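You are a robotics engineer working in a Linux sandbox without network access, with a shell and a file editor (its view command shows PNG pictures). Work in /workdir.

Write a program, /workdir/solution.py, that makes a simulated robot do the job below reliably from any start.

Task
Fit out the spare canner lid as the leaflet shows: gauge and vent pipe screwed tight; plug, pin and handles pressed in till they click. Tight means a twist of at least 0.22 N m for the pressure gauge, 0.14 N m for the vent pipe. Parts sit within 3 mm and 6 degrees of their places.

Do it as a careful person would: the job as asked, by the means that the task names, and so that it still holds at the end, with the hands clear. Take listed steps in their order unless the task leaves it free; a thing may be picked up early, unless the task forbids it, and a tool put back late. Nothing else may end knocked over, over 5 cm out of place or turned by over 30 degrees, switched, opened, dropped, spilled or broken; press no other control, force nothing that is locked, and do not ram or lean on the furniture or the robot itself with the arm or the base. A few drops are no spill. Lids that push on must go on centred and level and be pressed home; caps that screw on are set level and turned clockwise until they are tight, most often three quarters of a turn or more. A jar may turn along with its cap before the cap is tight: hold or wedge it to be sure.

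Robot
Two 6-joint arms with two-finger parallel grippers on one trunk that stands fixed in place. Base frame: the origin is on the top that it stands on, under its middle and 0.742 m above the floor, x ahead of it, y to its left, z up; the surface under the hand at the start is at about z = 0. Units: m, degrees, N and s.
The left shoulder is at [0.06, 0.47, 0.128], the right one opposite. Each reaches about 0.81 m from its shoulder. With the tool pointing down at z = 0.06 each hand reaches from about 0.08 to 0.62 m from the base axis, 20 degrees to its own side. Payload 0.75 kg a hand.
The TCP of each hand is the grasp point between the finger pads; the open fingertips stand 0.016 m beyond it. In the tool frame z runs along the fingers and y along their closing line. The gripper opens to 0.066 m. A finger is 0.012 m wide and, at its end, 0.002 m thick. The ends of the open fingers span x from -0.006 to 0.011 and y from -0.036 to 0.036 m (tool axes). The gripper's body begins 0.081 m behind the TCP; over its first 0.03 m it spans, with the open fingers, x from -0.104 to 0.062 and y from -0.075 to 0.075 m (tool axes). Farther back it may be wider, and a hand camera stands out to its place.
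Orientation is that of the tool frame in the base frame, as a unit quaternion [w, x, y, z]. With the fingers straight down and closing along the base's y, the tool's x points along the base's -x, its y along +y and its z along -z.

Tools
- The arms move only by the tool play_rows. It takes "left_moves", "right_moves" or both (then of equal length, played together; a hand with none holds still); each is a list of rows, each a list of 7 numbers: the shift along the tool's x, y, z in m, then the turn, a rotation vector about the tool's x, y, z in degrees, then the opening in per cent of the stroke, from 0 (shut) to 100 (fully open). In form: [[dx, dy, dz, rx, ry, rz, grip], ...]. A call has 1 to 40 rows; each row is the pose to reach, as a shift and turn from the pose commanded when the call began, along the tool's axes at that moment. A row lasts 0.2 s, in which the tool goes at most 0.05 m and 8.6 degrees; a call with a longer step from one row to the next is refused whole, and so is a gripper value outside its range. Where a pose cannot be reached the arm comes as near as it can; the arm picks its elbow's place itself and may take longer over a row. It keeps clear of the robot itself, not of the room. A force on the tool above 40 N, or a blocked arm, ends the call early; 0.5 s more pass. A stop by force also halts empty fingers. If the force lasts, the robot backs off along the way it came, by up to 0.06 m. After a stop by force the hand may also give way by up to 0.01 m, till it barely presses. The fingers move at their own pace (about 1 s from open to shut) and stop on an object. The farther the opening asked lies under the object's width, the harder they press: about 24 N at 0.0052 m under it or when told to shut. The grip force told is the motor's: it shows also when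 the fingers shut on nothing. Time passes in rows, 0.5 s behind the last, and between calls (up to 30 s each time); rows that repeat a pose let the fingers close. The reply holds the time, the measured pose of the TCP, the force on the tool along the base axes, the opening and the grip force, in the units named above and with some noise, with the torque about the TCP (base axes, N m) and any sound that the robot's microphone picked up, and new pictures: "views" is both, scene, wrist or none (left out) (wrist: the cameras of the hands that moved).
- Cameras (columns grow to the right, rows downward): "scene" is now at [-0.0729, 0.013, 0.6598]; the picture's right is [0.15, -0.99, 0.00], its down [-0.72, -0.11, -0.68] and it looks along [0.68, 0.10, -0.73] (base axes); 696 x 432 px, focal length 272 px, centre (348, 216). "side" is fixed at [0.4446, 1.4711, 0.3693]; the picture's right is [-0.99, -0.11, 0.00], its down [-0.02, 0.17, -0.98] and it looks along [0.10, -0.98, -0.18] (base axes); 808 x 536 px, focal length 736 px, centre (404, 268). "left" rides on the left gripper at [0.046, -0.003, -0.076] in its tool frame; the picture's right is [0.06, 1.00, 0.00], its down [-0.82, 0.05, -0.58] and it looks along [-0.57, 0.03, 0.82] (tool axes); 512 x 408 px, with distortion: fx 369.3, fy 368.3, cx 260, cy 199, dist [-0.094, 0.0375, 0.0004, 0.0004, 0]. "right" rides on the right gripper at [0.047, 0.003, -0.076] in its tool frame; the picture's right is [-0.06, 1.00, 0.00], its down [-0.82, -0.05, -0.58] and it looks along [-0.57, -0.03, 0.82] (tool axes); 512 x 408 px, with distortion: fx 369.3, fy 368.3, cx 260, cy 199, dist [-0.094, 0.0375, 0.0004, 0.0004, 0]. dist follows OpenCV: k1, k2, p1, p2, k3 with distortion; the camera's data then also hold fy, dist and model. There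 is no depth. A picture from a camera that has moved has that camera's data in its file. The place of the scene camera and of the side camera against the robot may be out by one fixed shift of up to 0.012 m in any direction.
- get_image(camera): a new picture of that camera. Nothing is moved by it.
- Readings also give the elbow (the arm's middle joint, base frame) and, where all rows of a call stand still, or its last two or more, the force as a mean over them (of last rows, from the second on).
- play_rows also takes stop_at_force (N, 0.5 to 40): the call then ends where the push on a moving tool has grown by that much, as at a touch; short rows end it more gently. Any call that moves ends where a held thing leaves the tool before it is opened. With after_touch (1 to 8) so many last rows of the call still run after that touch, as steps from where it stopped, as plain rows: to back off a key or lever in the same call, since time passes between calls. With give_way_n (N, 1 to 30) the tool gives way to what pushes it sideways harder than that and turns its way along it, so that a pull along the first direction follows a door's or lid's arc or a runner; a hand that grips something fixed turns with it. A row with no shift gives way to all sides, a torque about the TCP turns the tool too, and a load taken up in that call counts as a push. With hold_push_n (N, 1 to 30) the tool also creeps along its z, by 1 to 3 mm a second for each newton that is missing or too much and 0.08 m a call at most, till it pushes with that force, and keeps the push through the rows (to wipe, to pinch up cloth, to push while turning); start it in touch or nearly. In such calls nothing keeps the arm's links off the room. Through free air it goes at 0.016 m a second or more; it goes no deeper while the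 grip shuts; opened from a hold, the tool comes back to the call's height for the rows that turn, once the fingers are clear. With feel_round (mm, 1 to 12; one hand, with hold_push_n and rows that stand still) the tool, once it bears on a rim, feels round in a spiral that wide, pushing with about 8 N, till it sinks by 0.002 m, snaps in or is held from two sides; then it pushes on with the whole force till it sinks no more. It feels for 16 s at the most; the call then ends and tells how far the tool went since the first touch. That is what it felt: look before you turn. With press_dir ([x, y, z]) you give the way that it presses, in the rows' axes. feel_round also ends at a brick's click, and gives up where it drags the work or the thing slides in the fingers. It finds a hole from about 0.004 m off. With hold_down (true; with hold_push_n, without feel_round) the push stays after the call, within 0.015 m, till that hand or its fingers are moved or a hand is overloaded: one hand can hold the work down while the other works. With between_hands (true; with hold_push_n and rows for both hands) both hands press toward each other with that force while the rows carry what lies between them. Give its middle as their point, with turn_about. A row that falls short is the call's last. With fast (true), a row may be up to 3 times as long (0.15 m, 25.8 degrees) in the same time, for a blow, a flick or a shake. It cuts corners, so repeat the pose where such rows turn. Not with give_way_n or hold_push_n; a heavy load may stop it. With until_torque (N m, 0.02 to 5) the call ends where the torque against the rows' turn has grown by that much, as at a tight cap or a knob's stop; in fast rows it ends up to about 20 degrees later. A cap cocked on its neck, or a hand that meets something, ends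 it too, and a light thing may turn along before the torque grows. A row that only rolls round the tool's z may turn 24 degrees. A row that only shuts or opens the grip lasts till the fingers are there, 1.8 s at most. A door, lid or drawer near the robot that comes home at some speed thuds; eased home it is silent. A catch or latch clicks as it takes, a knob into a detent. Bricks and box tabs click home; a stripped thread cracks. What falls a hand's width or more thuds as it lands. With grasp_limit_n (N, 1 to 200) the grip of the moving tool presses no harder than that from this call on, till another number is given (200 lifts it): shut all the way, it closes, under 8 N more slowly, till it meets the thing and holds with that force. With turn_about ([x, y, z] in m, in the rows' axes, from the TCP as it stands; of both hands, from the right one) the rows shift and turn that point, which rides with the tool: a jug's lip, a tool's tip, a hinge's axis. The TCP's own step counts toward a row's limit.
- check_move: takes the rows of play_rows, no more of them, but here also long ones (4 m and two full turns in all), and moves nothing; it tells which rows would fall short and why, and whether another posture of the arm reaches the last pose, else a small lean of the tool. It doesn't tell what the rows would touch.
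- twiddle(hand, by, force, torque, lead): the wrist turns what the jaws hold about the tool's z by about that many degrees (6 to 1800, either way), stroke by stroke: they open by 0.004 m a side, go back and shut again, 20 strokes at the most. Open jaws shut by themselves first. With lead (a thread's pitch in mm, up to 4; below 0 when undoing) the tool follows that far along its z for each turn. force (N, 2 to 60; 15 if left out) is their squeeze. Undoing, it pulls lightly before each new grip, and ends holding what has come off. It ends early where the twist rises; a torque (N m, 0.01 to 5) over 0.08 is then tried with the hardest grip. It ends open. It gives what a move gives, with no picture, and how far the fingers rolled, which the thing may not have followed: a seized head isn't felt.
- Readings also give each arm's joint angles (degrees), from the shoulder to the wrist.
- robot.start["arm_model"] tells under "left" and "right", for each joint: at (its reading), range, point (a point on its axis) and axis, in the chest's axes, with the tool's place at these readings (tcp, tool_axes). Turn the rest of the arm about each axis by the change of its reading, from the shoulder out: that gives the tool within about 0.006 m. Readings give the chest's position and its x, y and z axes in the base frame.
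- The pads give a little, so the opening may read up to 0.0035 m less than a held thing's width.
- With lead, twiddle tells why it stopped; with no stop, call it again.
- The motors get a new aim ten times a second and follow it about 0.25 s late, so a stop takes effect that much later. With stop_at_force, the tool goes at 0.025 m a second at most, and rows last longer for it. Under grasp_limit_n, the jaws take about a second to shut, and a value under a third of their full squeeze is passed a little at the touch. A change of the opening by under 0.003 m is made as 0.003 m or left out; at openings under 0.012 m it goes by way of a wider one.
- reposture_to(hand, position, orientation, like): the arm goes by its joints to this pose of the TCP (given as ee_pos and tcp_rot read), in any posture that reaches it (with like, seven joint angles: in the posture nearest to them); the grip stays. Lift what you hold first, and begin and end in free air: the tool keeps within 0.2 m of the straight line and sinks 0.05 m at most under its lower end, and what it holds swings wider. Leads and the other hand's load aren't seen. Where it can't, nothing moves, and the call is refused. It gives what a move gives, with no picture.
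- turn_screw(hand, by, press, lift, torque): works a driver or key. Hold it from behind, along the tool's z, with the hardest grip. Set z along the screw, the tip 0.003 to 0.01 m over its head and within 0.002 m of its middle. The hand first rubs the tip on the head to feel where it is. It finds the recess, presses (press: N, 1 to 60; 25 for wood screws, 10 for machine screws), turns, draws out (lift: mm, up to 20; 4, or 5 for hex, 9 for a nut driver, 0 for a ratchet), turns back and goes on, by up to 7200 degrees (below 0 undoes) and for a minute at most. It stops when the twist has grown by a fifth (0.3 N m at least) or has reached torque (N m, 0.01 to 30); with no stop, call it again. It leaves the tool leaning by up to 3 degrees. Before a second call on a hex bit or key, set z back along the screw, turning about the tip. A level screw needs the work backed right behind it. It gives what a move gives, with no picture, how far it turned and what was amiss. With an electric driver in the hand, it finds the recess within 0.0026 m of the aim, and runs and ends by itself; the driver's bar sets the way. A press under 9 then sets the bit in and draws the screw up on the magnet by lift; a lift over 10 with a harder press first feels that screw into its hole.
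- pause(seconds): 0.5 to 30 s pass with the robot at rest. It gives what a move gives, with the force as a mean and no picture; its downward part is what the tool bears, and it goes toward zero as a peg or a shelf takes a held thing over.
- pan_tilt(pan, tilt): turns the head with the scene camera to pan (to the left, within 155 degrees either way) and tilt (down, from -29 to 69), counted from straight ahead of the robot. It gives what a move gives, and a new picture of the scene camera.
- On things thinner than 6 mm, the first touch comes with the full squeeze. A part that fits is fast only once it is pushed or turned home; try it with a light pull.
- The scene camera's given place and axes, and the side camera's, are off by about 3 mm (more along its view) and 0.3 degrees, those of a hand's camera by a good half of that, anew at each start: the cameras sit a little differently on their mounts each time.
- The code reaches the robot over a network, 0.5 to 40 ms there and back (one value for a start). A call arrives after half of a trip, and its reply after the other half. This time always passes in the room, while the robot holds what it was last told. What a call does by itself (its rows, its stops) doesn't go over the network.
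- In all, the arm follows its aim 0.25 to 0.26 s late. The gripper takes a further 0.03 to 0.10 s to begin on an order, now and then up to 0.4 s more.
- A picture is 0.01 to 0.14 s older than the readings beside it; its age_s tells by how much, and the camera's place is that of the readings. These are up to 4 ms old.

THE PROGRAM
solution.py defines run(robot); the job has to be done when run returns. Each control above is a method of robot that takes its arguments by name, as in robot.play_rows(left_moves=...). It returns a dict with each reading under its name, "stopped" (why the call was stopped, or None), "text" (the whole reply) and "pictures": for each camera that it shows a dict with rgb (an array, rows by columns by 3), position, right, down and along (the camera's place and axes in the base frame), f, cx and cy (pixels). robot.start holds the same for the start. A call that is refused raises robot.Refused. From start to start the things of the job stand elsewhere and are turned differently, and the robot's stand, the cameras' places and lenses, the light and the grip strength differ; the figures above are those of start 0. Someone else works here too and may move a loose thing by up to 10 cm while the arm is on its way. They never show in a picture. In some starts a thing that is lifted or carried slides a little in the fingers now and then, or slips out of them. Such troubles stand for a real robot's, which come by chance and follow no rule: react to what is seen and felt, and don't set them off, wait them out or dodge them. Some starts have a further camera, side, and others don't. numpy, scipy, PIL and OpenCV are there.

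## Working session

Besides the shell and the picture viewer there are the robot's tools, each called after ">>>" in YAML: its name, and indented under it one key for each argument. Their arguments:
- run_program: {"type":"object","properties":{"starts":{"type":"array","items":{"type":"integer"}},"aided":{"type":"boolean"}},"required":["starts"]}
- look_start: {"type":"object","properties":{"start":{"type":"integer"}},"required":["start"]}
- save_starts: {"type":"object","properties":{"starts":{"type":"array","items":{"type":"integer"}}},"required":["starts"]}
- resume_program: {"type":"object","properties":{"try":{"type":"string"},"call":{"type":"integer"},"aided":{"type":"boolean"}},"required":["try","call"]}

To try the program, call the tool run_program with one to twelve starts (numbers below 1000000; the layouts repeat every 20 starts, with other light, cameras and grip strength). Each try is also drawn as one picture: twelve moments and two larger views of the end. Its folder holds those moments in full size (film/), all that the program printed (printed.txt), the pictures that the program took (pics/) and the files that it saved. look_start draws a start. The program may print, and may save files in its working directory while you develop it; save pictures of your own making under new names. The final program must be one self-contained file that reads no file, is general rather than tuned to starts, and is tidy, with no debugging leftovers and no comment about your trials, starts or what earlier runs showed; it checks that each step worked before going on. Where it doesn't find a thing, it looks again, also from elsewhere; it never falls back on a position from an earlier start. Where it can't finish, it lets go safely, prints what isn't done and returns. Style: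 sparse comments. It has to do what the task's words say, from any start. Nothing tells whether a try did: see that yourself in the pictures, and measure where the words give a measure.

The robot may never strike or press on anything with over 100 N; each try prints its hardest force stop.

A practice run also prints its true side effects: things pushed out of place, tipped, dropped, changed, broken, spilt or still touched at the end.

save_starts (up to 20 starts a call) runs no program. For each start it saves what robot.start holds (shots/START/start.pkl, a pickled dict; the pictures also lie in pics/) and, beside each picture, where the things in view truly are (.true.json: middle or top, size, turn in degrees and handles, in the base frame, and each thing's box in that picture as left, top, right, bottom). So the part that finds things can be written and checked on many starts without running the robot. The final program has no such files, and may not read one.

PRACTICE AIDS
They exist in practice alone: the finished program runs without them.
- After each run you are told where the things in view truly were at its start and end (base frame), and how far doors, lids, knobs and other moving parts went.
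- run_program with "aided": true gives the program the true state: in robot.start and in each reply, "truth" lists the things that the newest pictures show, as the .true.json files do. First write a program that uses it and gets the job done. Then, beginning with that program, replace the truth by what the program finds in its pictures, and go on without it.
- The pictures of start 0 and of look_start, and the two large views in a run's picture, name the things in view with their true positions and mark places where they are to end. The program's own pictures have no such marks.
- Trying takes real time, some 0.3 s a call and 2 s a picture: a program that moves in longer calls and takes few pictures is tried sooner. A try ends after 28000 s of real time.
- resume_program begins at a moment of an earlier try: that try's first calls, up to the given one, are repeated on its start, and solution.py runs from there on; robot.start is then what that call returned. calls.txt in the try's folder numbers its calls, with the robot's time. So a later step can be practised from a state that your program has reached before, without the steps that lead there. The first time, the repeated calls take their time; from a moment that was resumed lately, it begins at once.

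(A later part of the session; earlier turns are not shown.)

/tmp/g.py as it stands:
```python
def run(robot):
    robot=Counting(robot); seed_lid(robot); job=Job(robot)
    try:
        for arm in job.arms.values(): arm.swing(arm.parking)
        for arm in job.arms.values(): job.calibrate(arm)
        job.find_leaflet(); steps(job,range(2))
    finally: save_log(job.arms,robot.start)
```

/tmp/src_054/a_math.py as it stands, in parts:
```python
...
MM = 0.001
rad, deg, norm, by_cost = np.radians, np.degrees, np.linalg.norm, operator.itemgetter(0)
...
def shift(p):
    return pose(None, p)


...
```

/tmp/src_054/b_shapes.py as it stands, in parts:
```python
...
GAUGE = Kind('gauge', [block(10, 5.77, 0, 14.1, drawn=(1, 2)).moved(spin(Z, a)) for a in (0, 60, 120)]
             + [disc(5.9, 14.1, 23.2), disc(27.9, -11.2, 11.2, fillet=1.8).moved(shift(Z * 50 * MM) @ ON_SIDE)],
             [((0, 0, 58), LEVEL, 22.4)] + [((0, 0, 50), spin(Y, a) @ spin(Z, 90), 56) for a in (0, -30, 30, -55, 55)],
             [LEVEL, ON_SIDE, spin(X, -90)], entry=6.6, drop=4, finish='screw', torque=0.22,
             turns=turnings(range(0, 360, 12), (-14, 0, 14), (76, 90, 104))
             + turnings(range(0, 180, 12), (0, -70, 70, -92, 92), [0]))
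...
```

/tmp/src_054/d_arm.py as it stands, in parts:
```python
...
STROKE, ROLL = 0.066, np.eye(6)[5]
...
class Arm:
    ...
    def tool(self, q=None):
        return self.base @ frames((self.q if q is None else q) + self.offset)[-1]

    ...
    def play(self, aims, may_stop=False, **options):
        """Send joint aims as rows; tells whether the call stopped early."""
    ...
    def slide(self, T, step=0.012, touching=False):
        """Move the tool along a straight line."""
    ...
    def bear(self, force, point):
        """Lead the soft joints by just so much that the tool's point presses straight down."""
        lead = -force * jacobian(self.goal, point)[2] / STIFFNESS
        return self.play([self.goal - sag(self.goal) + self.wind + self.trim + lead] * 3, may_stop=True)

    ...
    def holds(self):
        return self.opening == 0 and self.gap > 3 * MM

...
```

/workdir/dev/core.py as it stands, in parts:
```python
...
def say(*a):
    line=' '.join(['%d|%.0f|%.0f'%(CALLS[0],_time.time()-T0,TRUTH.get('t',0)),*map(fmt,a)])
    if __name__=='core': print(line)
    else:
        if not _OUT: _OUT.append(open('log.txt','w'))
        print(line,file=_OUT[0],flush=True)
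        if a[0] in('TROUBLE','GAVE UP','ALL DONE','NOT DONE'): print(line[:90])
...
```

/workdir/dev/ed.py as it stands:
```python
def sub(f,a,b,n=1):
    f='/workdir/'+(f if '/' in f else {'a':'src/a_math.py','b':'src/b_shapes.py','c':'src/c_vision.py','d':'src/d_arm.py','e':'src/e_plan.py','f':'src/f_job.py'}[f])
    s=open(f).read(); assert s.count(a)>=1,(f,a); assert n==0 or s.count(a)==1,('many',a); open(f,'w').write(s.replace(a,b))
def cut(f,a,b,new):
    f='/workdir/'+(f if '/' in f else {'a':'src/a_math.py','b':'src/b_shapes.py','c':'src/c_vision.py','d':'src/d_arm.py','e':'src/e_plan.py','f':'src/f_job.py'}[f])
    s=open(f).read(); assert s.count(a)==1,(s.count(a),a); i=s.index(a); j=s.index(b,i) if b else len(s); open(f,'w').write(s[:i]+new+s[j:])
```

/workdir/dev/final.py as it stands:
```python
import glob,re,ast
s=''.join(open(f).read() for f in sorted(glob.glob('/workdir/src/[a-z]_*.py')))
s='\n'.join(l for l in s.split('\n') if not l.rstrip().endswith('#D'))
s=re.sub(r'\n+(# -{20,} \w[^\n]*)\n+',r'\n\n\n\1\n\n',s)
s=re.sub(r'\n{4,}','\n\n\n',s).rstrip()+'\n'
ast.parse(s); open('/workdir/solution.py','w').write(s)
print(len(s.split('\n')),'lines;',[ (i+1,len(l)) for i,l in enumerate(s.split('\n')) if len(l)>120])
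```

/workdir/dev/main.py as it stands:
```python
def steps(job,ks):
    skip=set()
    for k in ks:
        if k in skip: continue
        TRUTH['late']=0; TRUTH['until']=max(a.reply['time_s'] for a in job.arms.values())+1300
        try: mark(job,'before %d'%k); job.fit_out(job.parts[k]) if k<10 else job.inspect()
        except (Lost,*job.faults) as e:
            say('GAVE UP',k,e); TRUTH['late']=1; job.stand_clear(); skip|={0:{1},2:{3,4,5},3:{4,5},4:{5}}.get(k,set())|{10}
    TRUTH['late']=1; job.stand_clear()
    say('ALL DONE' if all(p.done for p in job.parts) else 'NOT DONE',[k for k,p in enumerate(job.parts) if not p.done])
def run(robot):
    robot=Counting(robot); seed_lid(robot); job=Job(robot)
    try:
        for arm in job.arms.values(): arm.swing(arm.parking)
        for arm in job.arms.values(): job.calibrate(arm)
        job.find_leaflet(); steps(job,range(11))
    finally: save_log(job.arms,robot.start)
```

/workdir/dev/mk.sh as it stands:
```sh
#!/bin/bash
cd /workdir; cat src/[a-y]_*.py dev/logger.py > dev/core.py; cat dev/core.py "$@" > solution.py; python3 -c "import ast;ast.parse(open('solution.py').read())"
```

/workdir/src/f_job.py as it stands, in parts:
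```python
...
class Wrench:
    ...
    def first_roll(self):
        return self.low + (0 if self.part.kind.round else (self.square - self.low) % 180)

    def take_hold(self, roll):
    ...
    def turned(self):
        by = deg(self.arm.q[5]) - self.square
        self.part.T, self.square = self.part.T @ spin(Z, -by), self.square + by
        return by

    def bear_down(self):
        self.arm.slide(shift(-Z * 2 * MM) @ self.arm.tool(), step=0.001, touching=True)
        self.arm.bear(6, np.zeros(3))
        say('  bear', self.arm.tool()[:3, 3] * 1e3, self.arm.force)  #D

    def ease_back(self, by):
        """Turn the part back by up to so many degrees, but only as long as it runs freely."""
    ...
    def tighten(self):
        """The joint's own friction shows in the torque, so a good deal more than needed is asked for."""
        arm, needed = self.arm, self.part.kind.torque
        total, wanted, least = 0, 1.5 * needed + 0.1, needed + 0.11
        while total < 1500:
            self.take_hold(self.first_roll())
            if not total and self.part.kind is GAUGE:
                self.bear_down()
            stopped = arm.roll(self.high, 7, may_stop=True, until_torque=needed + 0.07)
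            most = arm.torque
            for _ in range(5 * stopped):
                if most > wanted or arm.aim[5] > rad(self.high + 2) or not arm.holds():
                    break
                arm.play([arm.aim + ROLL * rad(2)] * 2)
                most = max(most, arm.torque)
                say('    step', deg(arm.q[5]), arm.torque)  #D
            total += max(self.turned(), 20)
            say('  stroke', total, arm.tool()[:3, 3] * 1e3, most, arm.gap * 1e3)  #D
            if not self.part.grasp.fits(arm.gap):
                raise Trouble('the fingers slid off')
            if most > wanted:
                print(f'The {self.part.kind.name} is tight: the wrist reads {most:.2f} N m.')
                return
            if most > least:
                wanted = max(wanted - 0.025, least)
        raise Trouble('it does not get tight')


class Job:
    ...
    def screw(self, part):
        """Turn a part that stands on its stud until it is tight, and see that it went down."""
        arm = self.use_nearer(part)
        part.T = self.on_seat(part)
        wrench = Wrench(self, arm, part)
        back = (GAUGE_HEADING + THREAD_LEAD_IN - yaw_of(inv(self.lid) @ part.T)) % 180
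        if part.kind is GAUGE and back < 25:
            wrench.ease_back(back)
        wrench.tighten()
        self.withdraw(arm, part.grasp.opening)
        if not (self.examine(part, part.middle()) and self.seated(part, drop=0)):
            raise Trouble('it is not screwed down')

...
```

```bash
cd /workdir; PYTHONPATH=dev python3 - <<'E'
from ed import *
cut('f',"    def bear_down(self):","            stopped =",'''    def start(self, back):
        """Press the part onto its thread and turn it back by up to so many degrees, as long as it runs freely."""
        arm = self.arm
        self.take_hold(self.low + back + (self.square - self.low - back) % 180)
        arm.slide(shift(-Z * 2 * MM) @ arm.tool(), step=0.001, touching=True)
        arm.bear(6, np.zeros(3))
        say('  bear', arm.tool()[:3, 3] * 1e3, arm.force)  #D
        for _ in range(int(back) + 3):
            if deg(arm.q[5]) < self.square - back + 0.5 or arm.torque < -0.22:
                break
            arm.play([arm.aim - ROLL * rad(1)] * 2)
            say('    back', deg(arm.q[5]) - self.square, arm.torque)  #D
        self.turned()

    def tighten(self):
        """The joint's own friction shows in the torque, so a good deal more than needed is asked for."""
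        arm, needed = self.arm, self.part.kind.torque
        total, wanted, least = 0, 1.5 * needed + 0.1, needed + 0.11
        while total < 1500:
            if total or not arm.holds():
                self.take_hold(self.first_roll())
''')
sub('f',"""        if part.kind is GAUGE and back < 25:
            wrench.ease_back(back)
""","""        if part.kind is GAUGE:
            wrench.start(back if back < 25 else 0)
""")
E
python3 dev/final.py; dev/mk.sh dev/main.py /tmp/g.py; sed -i 's/job.find_leaflet(); steps(job,range(2))/job.find_leaflet(); steps(job,range(2))/' /tmp/g.py; rm -rf /tmp/src_055; cp -r src /tmp/src_055; cat > dev/hp.sh <<'E'
for f in /workdir/runs/$1_*/log.txt; do echo "$(basename $(dirname $f)) $(awk '/MARK before 1$/,0' $f | grep 'examine gauge' | tail -2 | sed 's/.*yaw//' | tr '\n' ' ') | $(grep '^[0-9|]*  *back ' $f | tail -3 | awk '{printf "%.0f:%s ",$3,$4}' | sed 's/-0\./-./g')| $(grep '^[0-9|]*  *bear ' $f | cut -d' ' -f5- | tr '\n' ' ') | $(grep ' stroke' $f | head -1 | cut -d' ' -f5-8) $(grep ' stroke' $f | tail -1 | awk '{print $3}') | $(awk '/MARK before 1$/,0' $f | grep '  to \|felt' | tail -1 | awk '{print $2}') $(grep -c TROUBLE $f)"; done
E
```

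```text
1848 lines; []
```

>>> run_program:
  starts: [157,159,166,151,147,149,150,154,158,167]
  aided: true

```text
start 157: the program ran to its end; ended at 570 s after 279 calls; force stops 0; side effects: none; picture: runs/055_start157/film.png
truly, at the start (base frame, m): gauge washer middle [0.445, -0.315, 0.022], turned -90.0 degrees; regulator weight middle [0.486, 0.333, 0.037], turned 64.0 degrees; weight ring middle [0.37, 0.23, 0.024], turned -90.0 degrees; weight ring middle [0.37, 0.315, 0.024], turned -90.0 degrees; pressure gauge middle [0.403, -0.23, 0.023], turned 59.0 degrees; vent pipe middle [0.24, 0.317, 0.026], turned -119.0 degrees; safety plug middle [0.507, -0.221, 0.022], turned 81.0 degrees; lock pin middle [0.348, -0.391, 0.013], turned -79.0 degrees; lid handle middle [0.4, 0.391, 0.011], turned -102.0 degrees; lid handle middle [0.308, -0.277, 0.023], turned -115.0 degrees; spare canner lid middle [0.345, -0.005, 0.042], turned -90.0 degrees; canner board middle [0.355, -0.005, 0.016], turned -90.0 degrees; canner leaflet middle [0.63, 0.183, 0.133], turned -89.0 degrees
truly, at the end (base frame, m): gauge washer middle [0.344, -0.006, 0.058], turned -78.0 degrees; regulator weight middle [0.486, 0.333, 0.037], turned 64.0 degrees; weight ring middle [0.37, 0.23, 0.024], turned -90.0 degrees; weight ring middle [0.37, 0.315, 0.024], turned -90.0 degrees; pressure gauge middle [0.344, -0.006, 0.099], turned -90.0 degrees; vent pipe middle [0.238, 0.317, 0.025], turned -169.0 degrees; safety plug middle [0.507, -0.221, 0.022], turned 81.0 degrees; lock pin middle [0.348, -0.391, 0.013], turned -79.0 degrees; lid handle middle [0.4, 0.391, 0.011], turned -102.0 degrees; lid handle middle [0.308, -0.277, 0.023], turned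 -115.0 degrees
The gauge is tight: the wrist reads 0.44 N m.
279|709|570 NOT DONE [2, 3, 4, 5, 6, 7, 8, 9]

start 159: the program ran to its end; ended at 616 s after 302 calls; force stops 0; side effects: none; picture: runs/055_start159/film.png
truly, at the start (base frame, m): gauge washer middle [0.445, -0.315, 0.022], turned -90.0 degrees; regulator weight middle [0.44, 0.354, 0.037], turned -25.0 degrees; weight ring middle [0.37, 0.23, 0.024], turned -90.0 degrees; weight ring middle [0.37, 0.315, 0.024], turned -90.0 degrees; pressure gauge middle [0.555, -0.062, 0.011], turned 135.0 degrees; vent pipe middle [0.217, 0.317, 0.026], turned 67.0 degrees; safety plug middle [0.428, -0.396, 0.01], turned 105.0 degrees; lock pin middle [0.5, -0.261, 0.02], turned 101.0 degrees; lid handle middle [0.298, 0.304, 0.023], turned -169.0 degrees; lid handle middle [0.294, -0.306, 0.023], turned 148.0 degrees; spare canner lid middle [0.345, -0.005, 0.042], turned -90.0 degrees; canner board middle [0.355, -0.005, 0.016], turned -90.0 degrees; canner leaflet middle [0.636, 0.231, 0.133], turned -90.0 degrees
truly, at the end (base frame, m): gauge washer middle [0.344, -0.006, 0.058], turned -43.0 degrees; regulator weight middle [0.44, 0.354, 0.037], turned -25.0 degrees; weight ring middle [0.37, 0.23, 0.024], turned -90.0 degrees; weight ring middle [0.37, 0.315, 0.024], turned -90.0 degrees; pressure gauge middle [0.344, -0.006, 0.099], turned -91.0 degrees; vent pipe middle [0.218, 0.316, 0.025], turned -22.0 degrees; safety plug middle [0.428, -0.396, 0.01], turned 105.0 degrees; lock pin middle [0.497, -0.261, 0.02], turned -172.0 degrees; lid handle middle [0.298, 0.304, 0.023], turned -169.0 degrees; lid handle middle [0.294, -0.306, 0.023], turned 148.0 degrees
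The gauge is tight: the wrist reads 0.47 N m.
302|932|616 NOT DONE [2, 3, 4, 5, 6, 7, 8, 9]

start 166: the program ran to its end; ended at 1026 s after 540 calls; force stops 0; side effects: none; picture: runs/055_start166/film.png
truly, at the start (base frame, m): gauge washer middle [0.445, -0.315, 0.022], turned -90.0 degrees; regulator weight middle [0.22, 0.348, 0.037], turned -127.0 degrees; weight ring middle [0.37, 0.23, 0.024], turned -90.0 degrees; weight ring middle [0.37, 0.315, 0.024], turned -90.0 degrees; pressure gauge middle [0.388, -0.386, 0.018], turned 48.0 degrees; vent pipe middle [0.24, 0.212, 0.026], turned -98.0 degrees; safety plug middle [0.503, -0.312, 0.022], turned -156.0 degrees; lock pin middle [0.397, -0.234, 0.02], turned 171.0 degrees; lid handle middle [0.255, 0.255, 0.023], turned -90.0 degrees; lid handle middle [0.289, -0.381, 0.02], turned 156.0 degrees; spare canner lid middle [0.345, -0.005, 0.042], turned -90.0 degrees; canner board middle [0.355, -0.005, 0.016], turned -90.0 degrees; canner leaflet middle [0.636, 0.199, 0.133], turned -91.0 degrees
truly, at the end (base frame, m): regulator weight middle [0.22, 0.348, 0.037], turned -127.0 degrees; weight ring middle [0.37, 0.23, 0.024], turned -90.0 degrees; weight ring middle [0.37, 0.315, 0.024], turned -90.0 degrees; pressure gauge middle [0.343, -0.007, 0.099], turned -90.0 degrees; vent pipe middle [0.241, 0.21, 0.025], turned -84.0 degrees; safety plug middle [0.503, -0.312, 0.022], turned -156.0 degrees; lock pin middle [0.396, -0.235, 0.019], turned -115.0 degrees; lid handle middle [0.255, 0.255, 0.023], turned -90.0 degrees; lid handle middle [0.281, -0.381, 0.02], turned 169.0 degrees
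The gauge needs another go: stopped in row 12 (right hand): the held thing left the tool; the commanded pose is now the measured one.
174|507|382 TROUBLE gauge stopped in row 12 (right hand): the held thing left the tool; th
The gauge needs another go: stopped in row 8 (right hand): the held thing left the tool; the commanded pose is now the measured one.
307|824|609 TROUBLE gauge stopped in row 8 (right hand): the held thing left the tool; the
The gauge is tight: the wrist reads 0.50 N m.
540|1364|1026 NOT DONE [2, 3, 4, 5, 6, 7, 8, 9]

start 151: the program ran to its end; ended at 647 s after 297 calls; force stops 0; side effects: none; picture: runs/055_start151/film.png
truly, at the start (base frame, m): gauge washer middle [0.445, -0.315, 0.022], turned -90.0 degrees; regulator weight middle [0.244, 0.402, 0.015], turned -179.0 degrees; weight ring middle [0.37, 0.23, 0.024], turned -90.0 degrees; weight ring middle [0.37, 0.315, 0.024], turned -90.0 degrees; pressure gauge middle [0.523, -0.137, 0.021], turned 63.0 degrees; vent pipe middle [0.482, 0.35, 0.026], turned 20.0 degrees; safety plug middle [0.411, -0.401, 0.01], turned -109.0 degrees; lock pin middle [0.467, -0.41, 0.007], turned -155.0 degrees; lid handle middle [0.255, 0.255, 0.023], turned -90.0 degrees; lid handle middle [0.2, -0.295, 0.023], turned -180.0 degrees; spare canner lid middle [0.345, -0.005, 0.042], turned -90.0 degrees; canner board middle [0.355, -0.005, 0.016], turned -90.0 degrees; canner leaflet middle [0.625, 0.215, 0.133], turned -90.0 degrees
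truly, at the end (base frame, m): gauge washer middle [0.344, -0.006, 0.058], turned -51.0 degrees; regulator weight middle [0.244, 0.402, 0.015], turned -179.0 degrees; weight ring middle [0.37, 0.23, 0.024], turned -90.0 degrees; weight ring middle [0.37, 0.315, 0.024], turned -90.0 degrees; pressure gauge middle [0.344, -0.006, 0.099], turned -89.0 degrees; vent pipe middle [0.485, 0.345, 0.026], turned -51.0 degrees; safety plug middle [0.411, -0.401, 0.01], turned -109.0 degrees; lock pin middle [0.467, -0.41, 0.007], turned -155.0 degrees; lid handle middle [0.255, 0.255, 0.023], turned -90.0 degrees; lid handle middle [0.2, -0.295, 0.023], turned -180.0 degrees
The gauge needs another go: stopped in row 7 (right hand): the held thing left the tool; the commanded pose is now the measured one.
140|501|331 TROUBLE gauge stopped in row 7 (right hand): the held thing left the tool; the
The gauge is tight: the wrist reads 0.48 N m.
297|941|647 NOT DONE [2, 3, 4, 5, 6, 7, 8, 9]

start 147: the program ran to its end; ended at 850 s after 373 calls; force stops 0; side effects: none; picture: runs/055_start147/film.png
truly, at the start (base frame, m): gauge washer middle [0.445, -0.315, 0.022], turned -90.0 degrees; regulator weight middle [0.276, 0.256, 0.037], turned 103.0 degrees; weight ring middle [0.37, 0.23, 0.024], turned -90.0 degrees; weight ring middle [0.37, 0.315, 0.024], turned -90.0 degrees; pressure gauge middle [0.449, -0.377, 0.02], turned -22.0 degrees; vent pipe middle [0.486, 0.397, 0.014], turned 66.0 degrees; safety plug middle [0.509, -0.297, 0.022], turned 135.0 degrees; lock pin middle [0.403, -0.207, 0.02], turned -18.0 degrees; lid handle middle [0.173, 0.308, 0.019], turned -138.0 degrees; lid handle middle [0.179, -0.278, 0.02], turned -119.0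 degrees; spare canner lid middle [0.345, -0.005, 0.042], turned -90.0 degrees; canner board middle [0.355, -0.005, 0.016], turned -90.0 degrees; canner leaflet middle [0.627, 0.227, 0.133], turned -90.0 degrees
truly, at the end (base frame, m): gauge washer middle [0.343, -0.005, 0.058], turned -98.0 degrees; regulator weight middle [0.276, 0.256, 0.037], turned 102.0 degrees; weight ring middle [0.37, 0.23, 0.024], turned -90.0 degrees; weight ring middle [0.37, 0.315, 0.024], turned -90.0 degrees; pressure gauge middle [0.344, -0.005, 0.099], turned -92.0 degrees; vent pipe middle [0.486, 0.397, 0.014], turned 66.0 degrees; safety plug middle [0.509, -0.297, 0.022], turned 135.0 degrees; lock pin middle [0.403, -0.207, 0.02], turned -18.0 degrees; lid handle middle [0.173, 0.308, 0.019], turned -138.0 degrees; lid handle middle [0.178, -0.278, 0.02], turned -119.0 degrees
The gauge is tight: the wrist reads 0.69 N m.
373|1259|850 NOT DONE [2, 3, 4, 5, 6, 7, 8, 9]

start 149: the program ran to its end; ended at 643 s after 579 calls; force stops 0; side effects: none; picture: runs/055_start149/film.png
truly, at the start (base frame, m): gauge washer middle [0.345, -0.315, 0.022], turned -90.0 degrees; regulator weight middle [0.192, 0.376, 0.031], turned 173.0 degrees; weight ring middle [0.27, 0.23, 0.024], turned -90.0 degrees; weight ring middle [0.27, 0.315, 0.024], turned -90.0 degrees; pressure gauge middle [0.357, -0.361, 0.023], turned -118.0 degrees; vent pipe middle [0.328, 0.343, 0.026], turned -160.0 degrees; safety plug middle [0.254, -0.272, 0.022], turned -38.0 degrees; lock pin middle [0.399, -0.224, 0.02], turned 92.0 degrees; lid handle middle [0.178, 0.254, 0.023], turned 46.0 degrees; lid handle middle [0.1, -0.251, 0.023], turned 57.0 degrees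; spare canner lid middle [0.245, -0.005, 0.042], turned -90.0 degrees; canner board middle [0.255, -0.005, 0.016], turned -90.0 degrees; canner leaflet middle [0.525, 0.215, 0.133], turned -90.0 degrees
truly, at the end (base frame, m): gauge washer middle [0.245, -0.004, 0.058], turned -133.0 degrees; regulator weight middle [0.192, 0.376, 0.031], turned 172.0 degrees; weight ring middle [0.27, 0.23, 0.024], turned -90.0 degrees; weight ring middle [0.27, 0.315, 0.024], turned -90.0 degrees; pressure gauge middle [0.245, -0.005, 0.099], turned -90.0 degrees; vent pipe middle [0.328, 0.343, 0.026], turned -160.0 degrees; safety plug middle [0.254, -0.272, 0.022], turned -38.0 degrees; lock pin middle [0.399, -0.224, 0.02], turned 92.0 degrees; lid handle middle [0.178, 0.254, 0.023], turned 46.0 degrees; lid handle middle [0.1, -0.251, 0.023], turned 57.0 degrees; canner leaflet middle [0.525, 0.215, 0.133], turned -90.0 degrees
The gauge is tight: the wrist reads 0.64 N m.
579|974|643 NOT DONE [2, 3, 4, 5, 6, 7, 8, 9]

start 150: the program ran to its end; ended at 608 s after 286 calls; force stops 0; side effects: none; picture: runs/055_start150/film.png
truly, at the start (base frame, m): gauge washer middle [0.445, -0.365, 0.022], turned -90.0 degrees; regulator weight middle [0.284, 0.291, 0.037], turned 132.0 degrees; weight ring middle [0.37, 0.18, 0.024], turned -90.0 degrees; weight ring middle [0.37, 0.265, 0.024], turned -90.0 degrees; pressure gauge middle [0.406, -0.323, 0.023], turned -32.0 degrees; vent pipe middle [0.453, 0.262, 0.026], turned -171.0 degrees; safety plug middle [0.495, -0.383, 0.022], turned -143.0 degrees; lock pin middle [0.497, -0.272, 0.02], turned -144.0 degrees; lid handle middle [0.189, 0.171, 0.022], turned 67.0 degrees; lid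 handle middle [0.224, -0.365, 0.023], turned 57.0 degrees; spare canner lid middle [0.345, -0.055, 0.042], turned -90.0 degrees; canner board middle [0.355, -0.055, 0.016], turned -90.0 degrees; canner leaflet middle [0.633, 0.162, 0.133], turned -89.0 degrees
truly, at the end (base frame, m): gauge washer middle [0.344, -0.055, 0.058], turned -28.0 degrees; regulator weight middle [0.284, 0.291, 0.037], turned 132.0 degrees; weight ring middle [0.37, 0.18, 0.024], turned -90.0 degrees; weight ring middle [0.37, 0.265, 0.024], turned -90.0 degrees; pressure gauge middle [0.345, -0.055, 0.099], turned -91.0 degrees; vent pipe middle [0.451, 0.262, 0.025], turned 163.0 degrees; safety plug middle [0.495, -0.383, 0.022], turned -143.0 degrees; lock pin middle [0.496, -0.271, 0.02], turned 129.0 degrees; lid handle middle [0.189, 0.171, 0.022], turned 67.0 degrees; lid handle middle [0.224, -0.365, 0.023], turned 57.0 degrees
The gauge is tight: the wrist reads 0.54 N m.
286|882|608 NOT DONE [2, 3, 4, 5, 6, 7, 8, 9]

start 154: the program ran to its end; ended at 545 s after 379 calls; force stops 0; side effects: none; picture: runs/055_start154/film.png
truly, at the start (base frame, m): gauge washer middle [0.345, -0.315, 0.022], turned -90.0 degrees; regulator weight middle [0.187, 0.391, 0.015], turned 0.0 degrees; weight ring middle [0.27, 0.23, 0.024], turned -90.0 degrees; weight ring middle [0.27, 0.315, 0.024], turned -90.0 degrees; pressure gauge middle [0.293, -0.376, 0.02], turned 93.0 degrees; vent pipe middle [0.355, 0.23, 0.032], turned -90.0 degrees; safety plug middle [0.395, -0.263, 0.022], turned -121.0 degrees; lock pin middle [0.425, -0.244, 0.013], turned -51.0 degrees; lid handle middle [0.098, 0.276, 0.023], turned -177.0 degrees; lid handle middle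 [0.12, -0.249, 0.023], turned 16.0 degrees; spare canner lid middle [0.245, -0.005, 0.042], turned -90.0 degrees; canner board middle [0.255, -0.005, 0.016], turned -90.0 degrees; canner leaflet middle [0.533, 0.195, 0.133], turned -88.0 degrees
truly, at the end (base frame, m): gauge washer middle [0.244, -0.005, 0.058], turned -13.0 degrees; regulator weight middle [0.187, 0.391, 0.015], turned 0.0 degrees; weight ring middle [0.27, 0.23, 0.024], turned -90.0 degrees; weight ring middle [0.27, 0.315, 0.024], turned -90.0 degrees; pressure gauge middle [0.245, -0.005, 0.099], turned -89.0 degrees; vent pipe middle [0.355, 0.23, 0.032], turned -90.0 degrees; safety plug middle [0.395, -0.263, 0.022], turned -121.0 degrees; lock pin middle [0.425, -0.244, 0.013], turned -51.0 degrees; lid handle middle [0.098, 0.276, 0.023], turned -177.0 degrees; lid handle middle [0.12, -0.249, 0.023], turned 16.0 degrees; canner leaflet middle [0.533, 0.195, 0.133], turned -88.0 degrees
The gauge is tight: the wrist reads 0.47 N m.
379|856|545 NOT DONE [2, 3, 4, 5, 6, 7, 8, 9]

start 158: the program ran to its end; ended at 592 s after 485 calls; force stops 0; side effects: none; picture: runs/055_start158/film.png
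truly, at the start (base frame, m): gauge washer middle [0.345, -0.315, 0.022], turned -90.0 degrees; regulator weight middle [0.344, 0.398, 0.015], turned -3.0 degrees; weight ring middle [0.27, 0.23, 0.024], turned -90.0 degrees; weight ring middle [0.27, 0.315, 0.024], turned -90.0 degrees; pressure gauge middle [0.425, -0.117, 0.021], turned 74.0 degrees; vent pipe middle [0.206, 0.228, 0.026], turned -153.0 degrees; safety plug middle [0.378, -0.414, 0.01], turned -27.0 degrees; lock pin middle [0.384, -0.253, 0.02], turned 19.0 degrees; lid handle middle [0.177, 0.372, 0.019], turned 118.0 degrees; lid handle middle [0.186, -0.234, 0.023], turned 77.0 degrees; spare canner lid middle [0.245, -0.005, 0.042], turned -90.0 degrees; canner leaflet middle [0.525, 0.215, 0.133], turned -90.0 degrees; canner board middle [0.255, -0.005, 0.016], turned -90.0 degrees
truly, at the end (base frame, m): gauge washer middle [0.245, -0.004, 0.058], turned -76.0 degrees; regulator weight middle [0.344, 0.398, 0.015], turned -3.0 degrees; weight ring middle [0.27, 0.23, 0.024], turned -90.0 degrees; weight ring middle [0.27, 0.315, 0.024], turned -90.0 degrees; pressure gauge middle [0.245, -0.005, 0.099], turned -92.0 degrees; vent pipe middle [0.206, 0.228, 0.026], turned -153.0 degrees; safety plug middle [0.378, -0.414, 0.01], turned -27.0 degrees; lock pin middle [0.384, -0.253, 0.02], turned 19.0 degrees; lid handle middle [0.177, 0.372, 0.019], turned 118.0 degrees; lid handle middle [0.186, -0.234, 0.023], turned 77.0 degrees; canner leaflet middle [0.525, 0.215, 0.133], turned -90.0 degrees
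The gauge is tight: the wrist reads 0.52 N m.
485|898|592 NOT DONE [2, 3, 4, 5, 6, 7, 8, 9]

start 167: the program ran to its end; ended at 591 s after 274 calls; force stops 0; side effects: none; picture: runs/055_start167/film.png
truly, at the start (base frame, m): gauge washer middle [0.445, -0.315, 0.022], turned -90.0 degrees; regulator weight middle [0.276, 0.256, 0.037], turned 103.0 degrees; weight ring middle [0.37, 0.23, 0.024], turned -90.0 degrees; weight ring middle [0.37, 0.315, 0.024], turned -90.0 degrees; pressure gauge middle [0.449, -0.377, 0.02], turned -22.0 degrees; vent pipe middle [0.486, 0.397, 0.014], turned 66.0 degrees; safety plug middle [0.509, -0.297, 0.022], turned 135.0 degrees; lock pin middle [0.403, -0.207, 0.02], turned -18.0 degrees; lid handle middle [0.173, 0.308, 0.019], turned -138.0 degrees; lid handle middle [0.179, -0.278, 0.02], turned -119.0 degrees; spare canner lid middle [0.345, -0.005, 0.042], turned -90.0 degrees; canner board middle [0.355, -0.005, 0.016], turned -90.0 degrees; canner leaflet middle [0.627, 0.227, 0.133], turned -90.0 degrees
truly, at the end (base frame, m): gauge washer middle [0.344, -0.006, 0.058], turned -97.0 degrees; regulator weight middle [0.276, 0.256, 0.037], turned 102.0 degrees; weight ring middle [0.37, 0.23, 0.024], turned -90.0 degrees; weight ring middle [0.37, 0.315, 0.024], turned -90.0 degrees; pressure gauge middle [0.345, -0.005, 0.099], turned -92.0 degrees; vent pipe middle [0.486, 0.397, 0.014], turned 66.0 degrees; safety plug middle [0.509, -0.297, 0.022], turned 135.0 degrees; lock pin middle [0.403, -0.207, 0.02], turned -18.0 degrees; lid handle middle [0.173, 0.308, 0.019], turned -138.0 degrees; lid handle middle [0.179, -0.278, 0.02], turned -119.0 degrees
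The gauge is tight: the wrist reads 0.55 N m.
274|822|590 NOT DONE [2, 3, 4, 5, 6, 7, 8, 9]
```

```bash
cd /workdir; bash dev/hp.sh 055
```

```text
055_start147  -84.0  -92.0  | -1:-.10 -2:-.11 -3:-.37 | (-0.54 0.13 121.96) (0.90 1.20 8.20)  | 207.47 (-0.64 -0.37 120.75) 1092.77 | to 0
055_start149  -84.0  -90.0  | -15:-.09 -16:-.10 -17:-.08 | (0.39 -0.05 119.92) (1.00 1.20 12.40)  | 215.12 (0.49 -0.04 118.74) 1103.80 | to 0
055_start150  -84.0  -91.0  | -2:-.11 -3:-.14 -3:-.41 | (0.59 -0.68 121.68) (1.40 4.10 13.10)  | 210.16 (0.68 -0.07 120.63) 1090.78 | to 0
055_start151  -84.0  -89.0  | -14:-.04 -15:-.10 -16:-.04 | (-0.48 -0.89 121.24) (0.30 1.10 0.30)  | 219.57 (-0.46 -1.49 119.90) 1101.94 | to 1
055_start154  -83.0  -89.0  | -2:-.06 -3:-.14 -4:-.33 | (0.05 -0.18 118.71) (2.10 3.10 13.30)  | 199.65 (0.14 0.12 117.30) 1089.95 | to 0
055_start157  -83.0  -90.0  | -13:-.10 -14:-.07 -15:-.06 | (-0.14 -1.15 123.13) (3.90 7.90 5.50)  | 222.06 (-0.64 -0.84 122.26) 1102.66 | felt 0
055_start158  -86.0  -92.0  | -2:-.14 -3:-.20 -4:-.34 | (0.30 0.38 122.26) (-2.30 -4.70 9.70)  | 197.61 (0.20 -0.02 121.27) 1091.42 | felt 0
055_start159  -84.0  -91.0  | -2:-.12 -3:-.17 -3:-.43 | (-0.14 0.02 120.54) (-3.10 -6.70 0.30)  | 209.26 (-0.54 0.02 119.55) 1090.91 | felt 0
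055_start166  -86.0  -90.0  | -3:-.08 -5:-.12 -5:-.30 | (-1.42 -2.31 120.91) (7.00 9.40 6.30)  | 209.95 (-1.21 -1.81 120.03) 1090.98 | felt 2
055_start167  -83.0  -92.0  | -1:-.14 -2:-.11 -3:-.30 | (0.39 -0.14 118.47) (4.00 7.30 8.90)  | 209.29 (0.18 -0.74 117.86) 1091.49 | felt 0
```

```bash
cd /workdir && python3 dev/final.py && wc -l solution.py && grep -n '#D' solution.py | head; cp solution.py /tmp/solution_056.py; diff -r src /tmp/src_055 && echo same
```

```text
1848 lines; []
1847 solution.py
same
```

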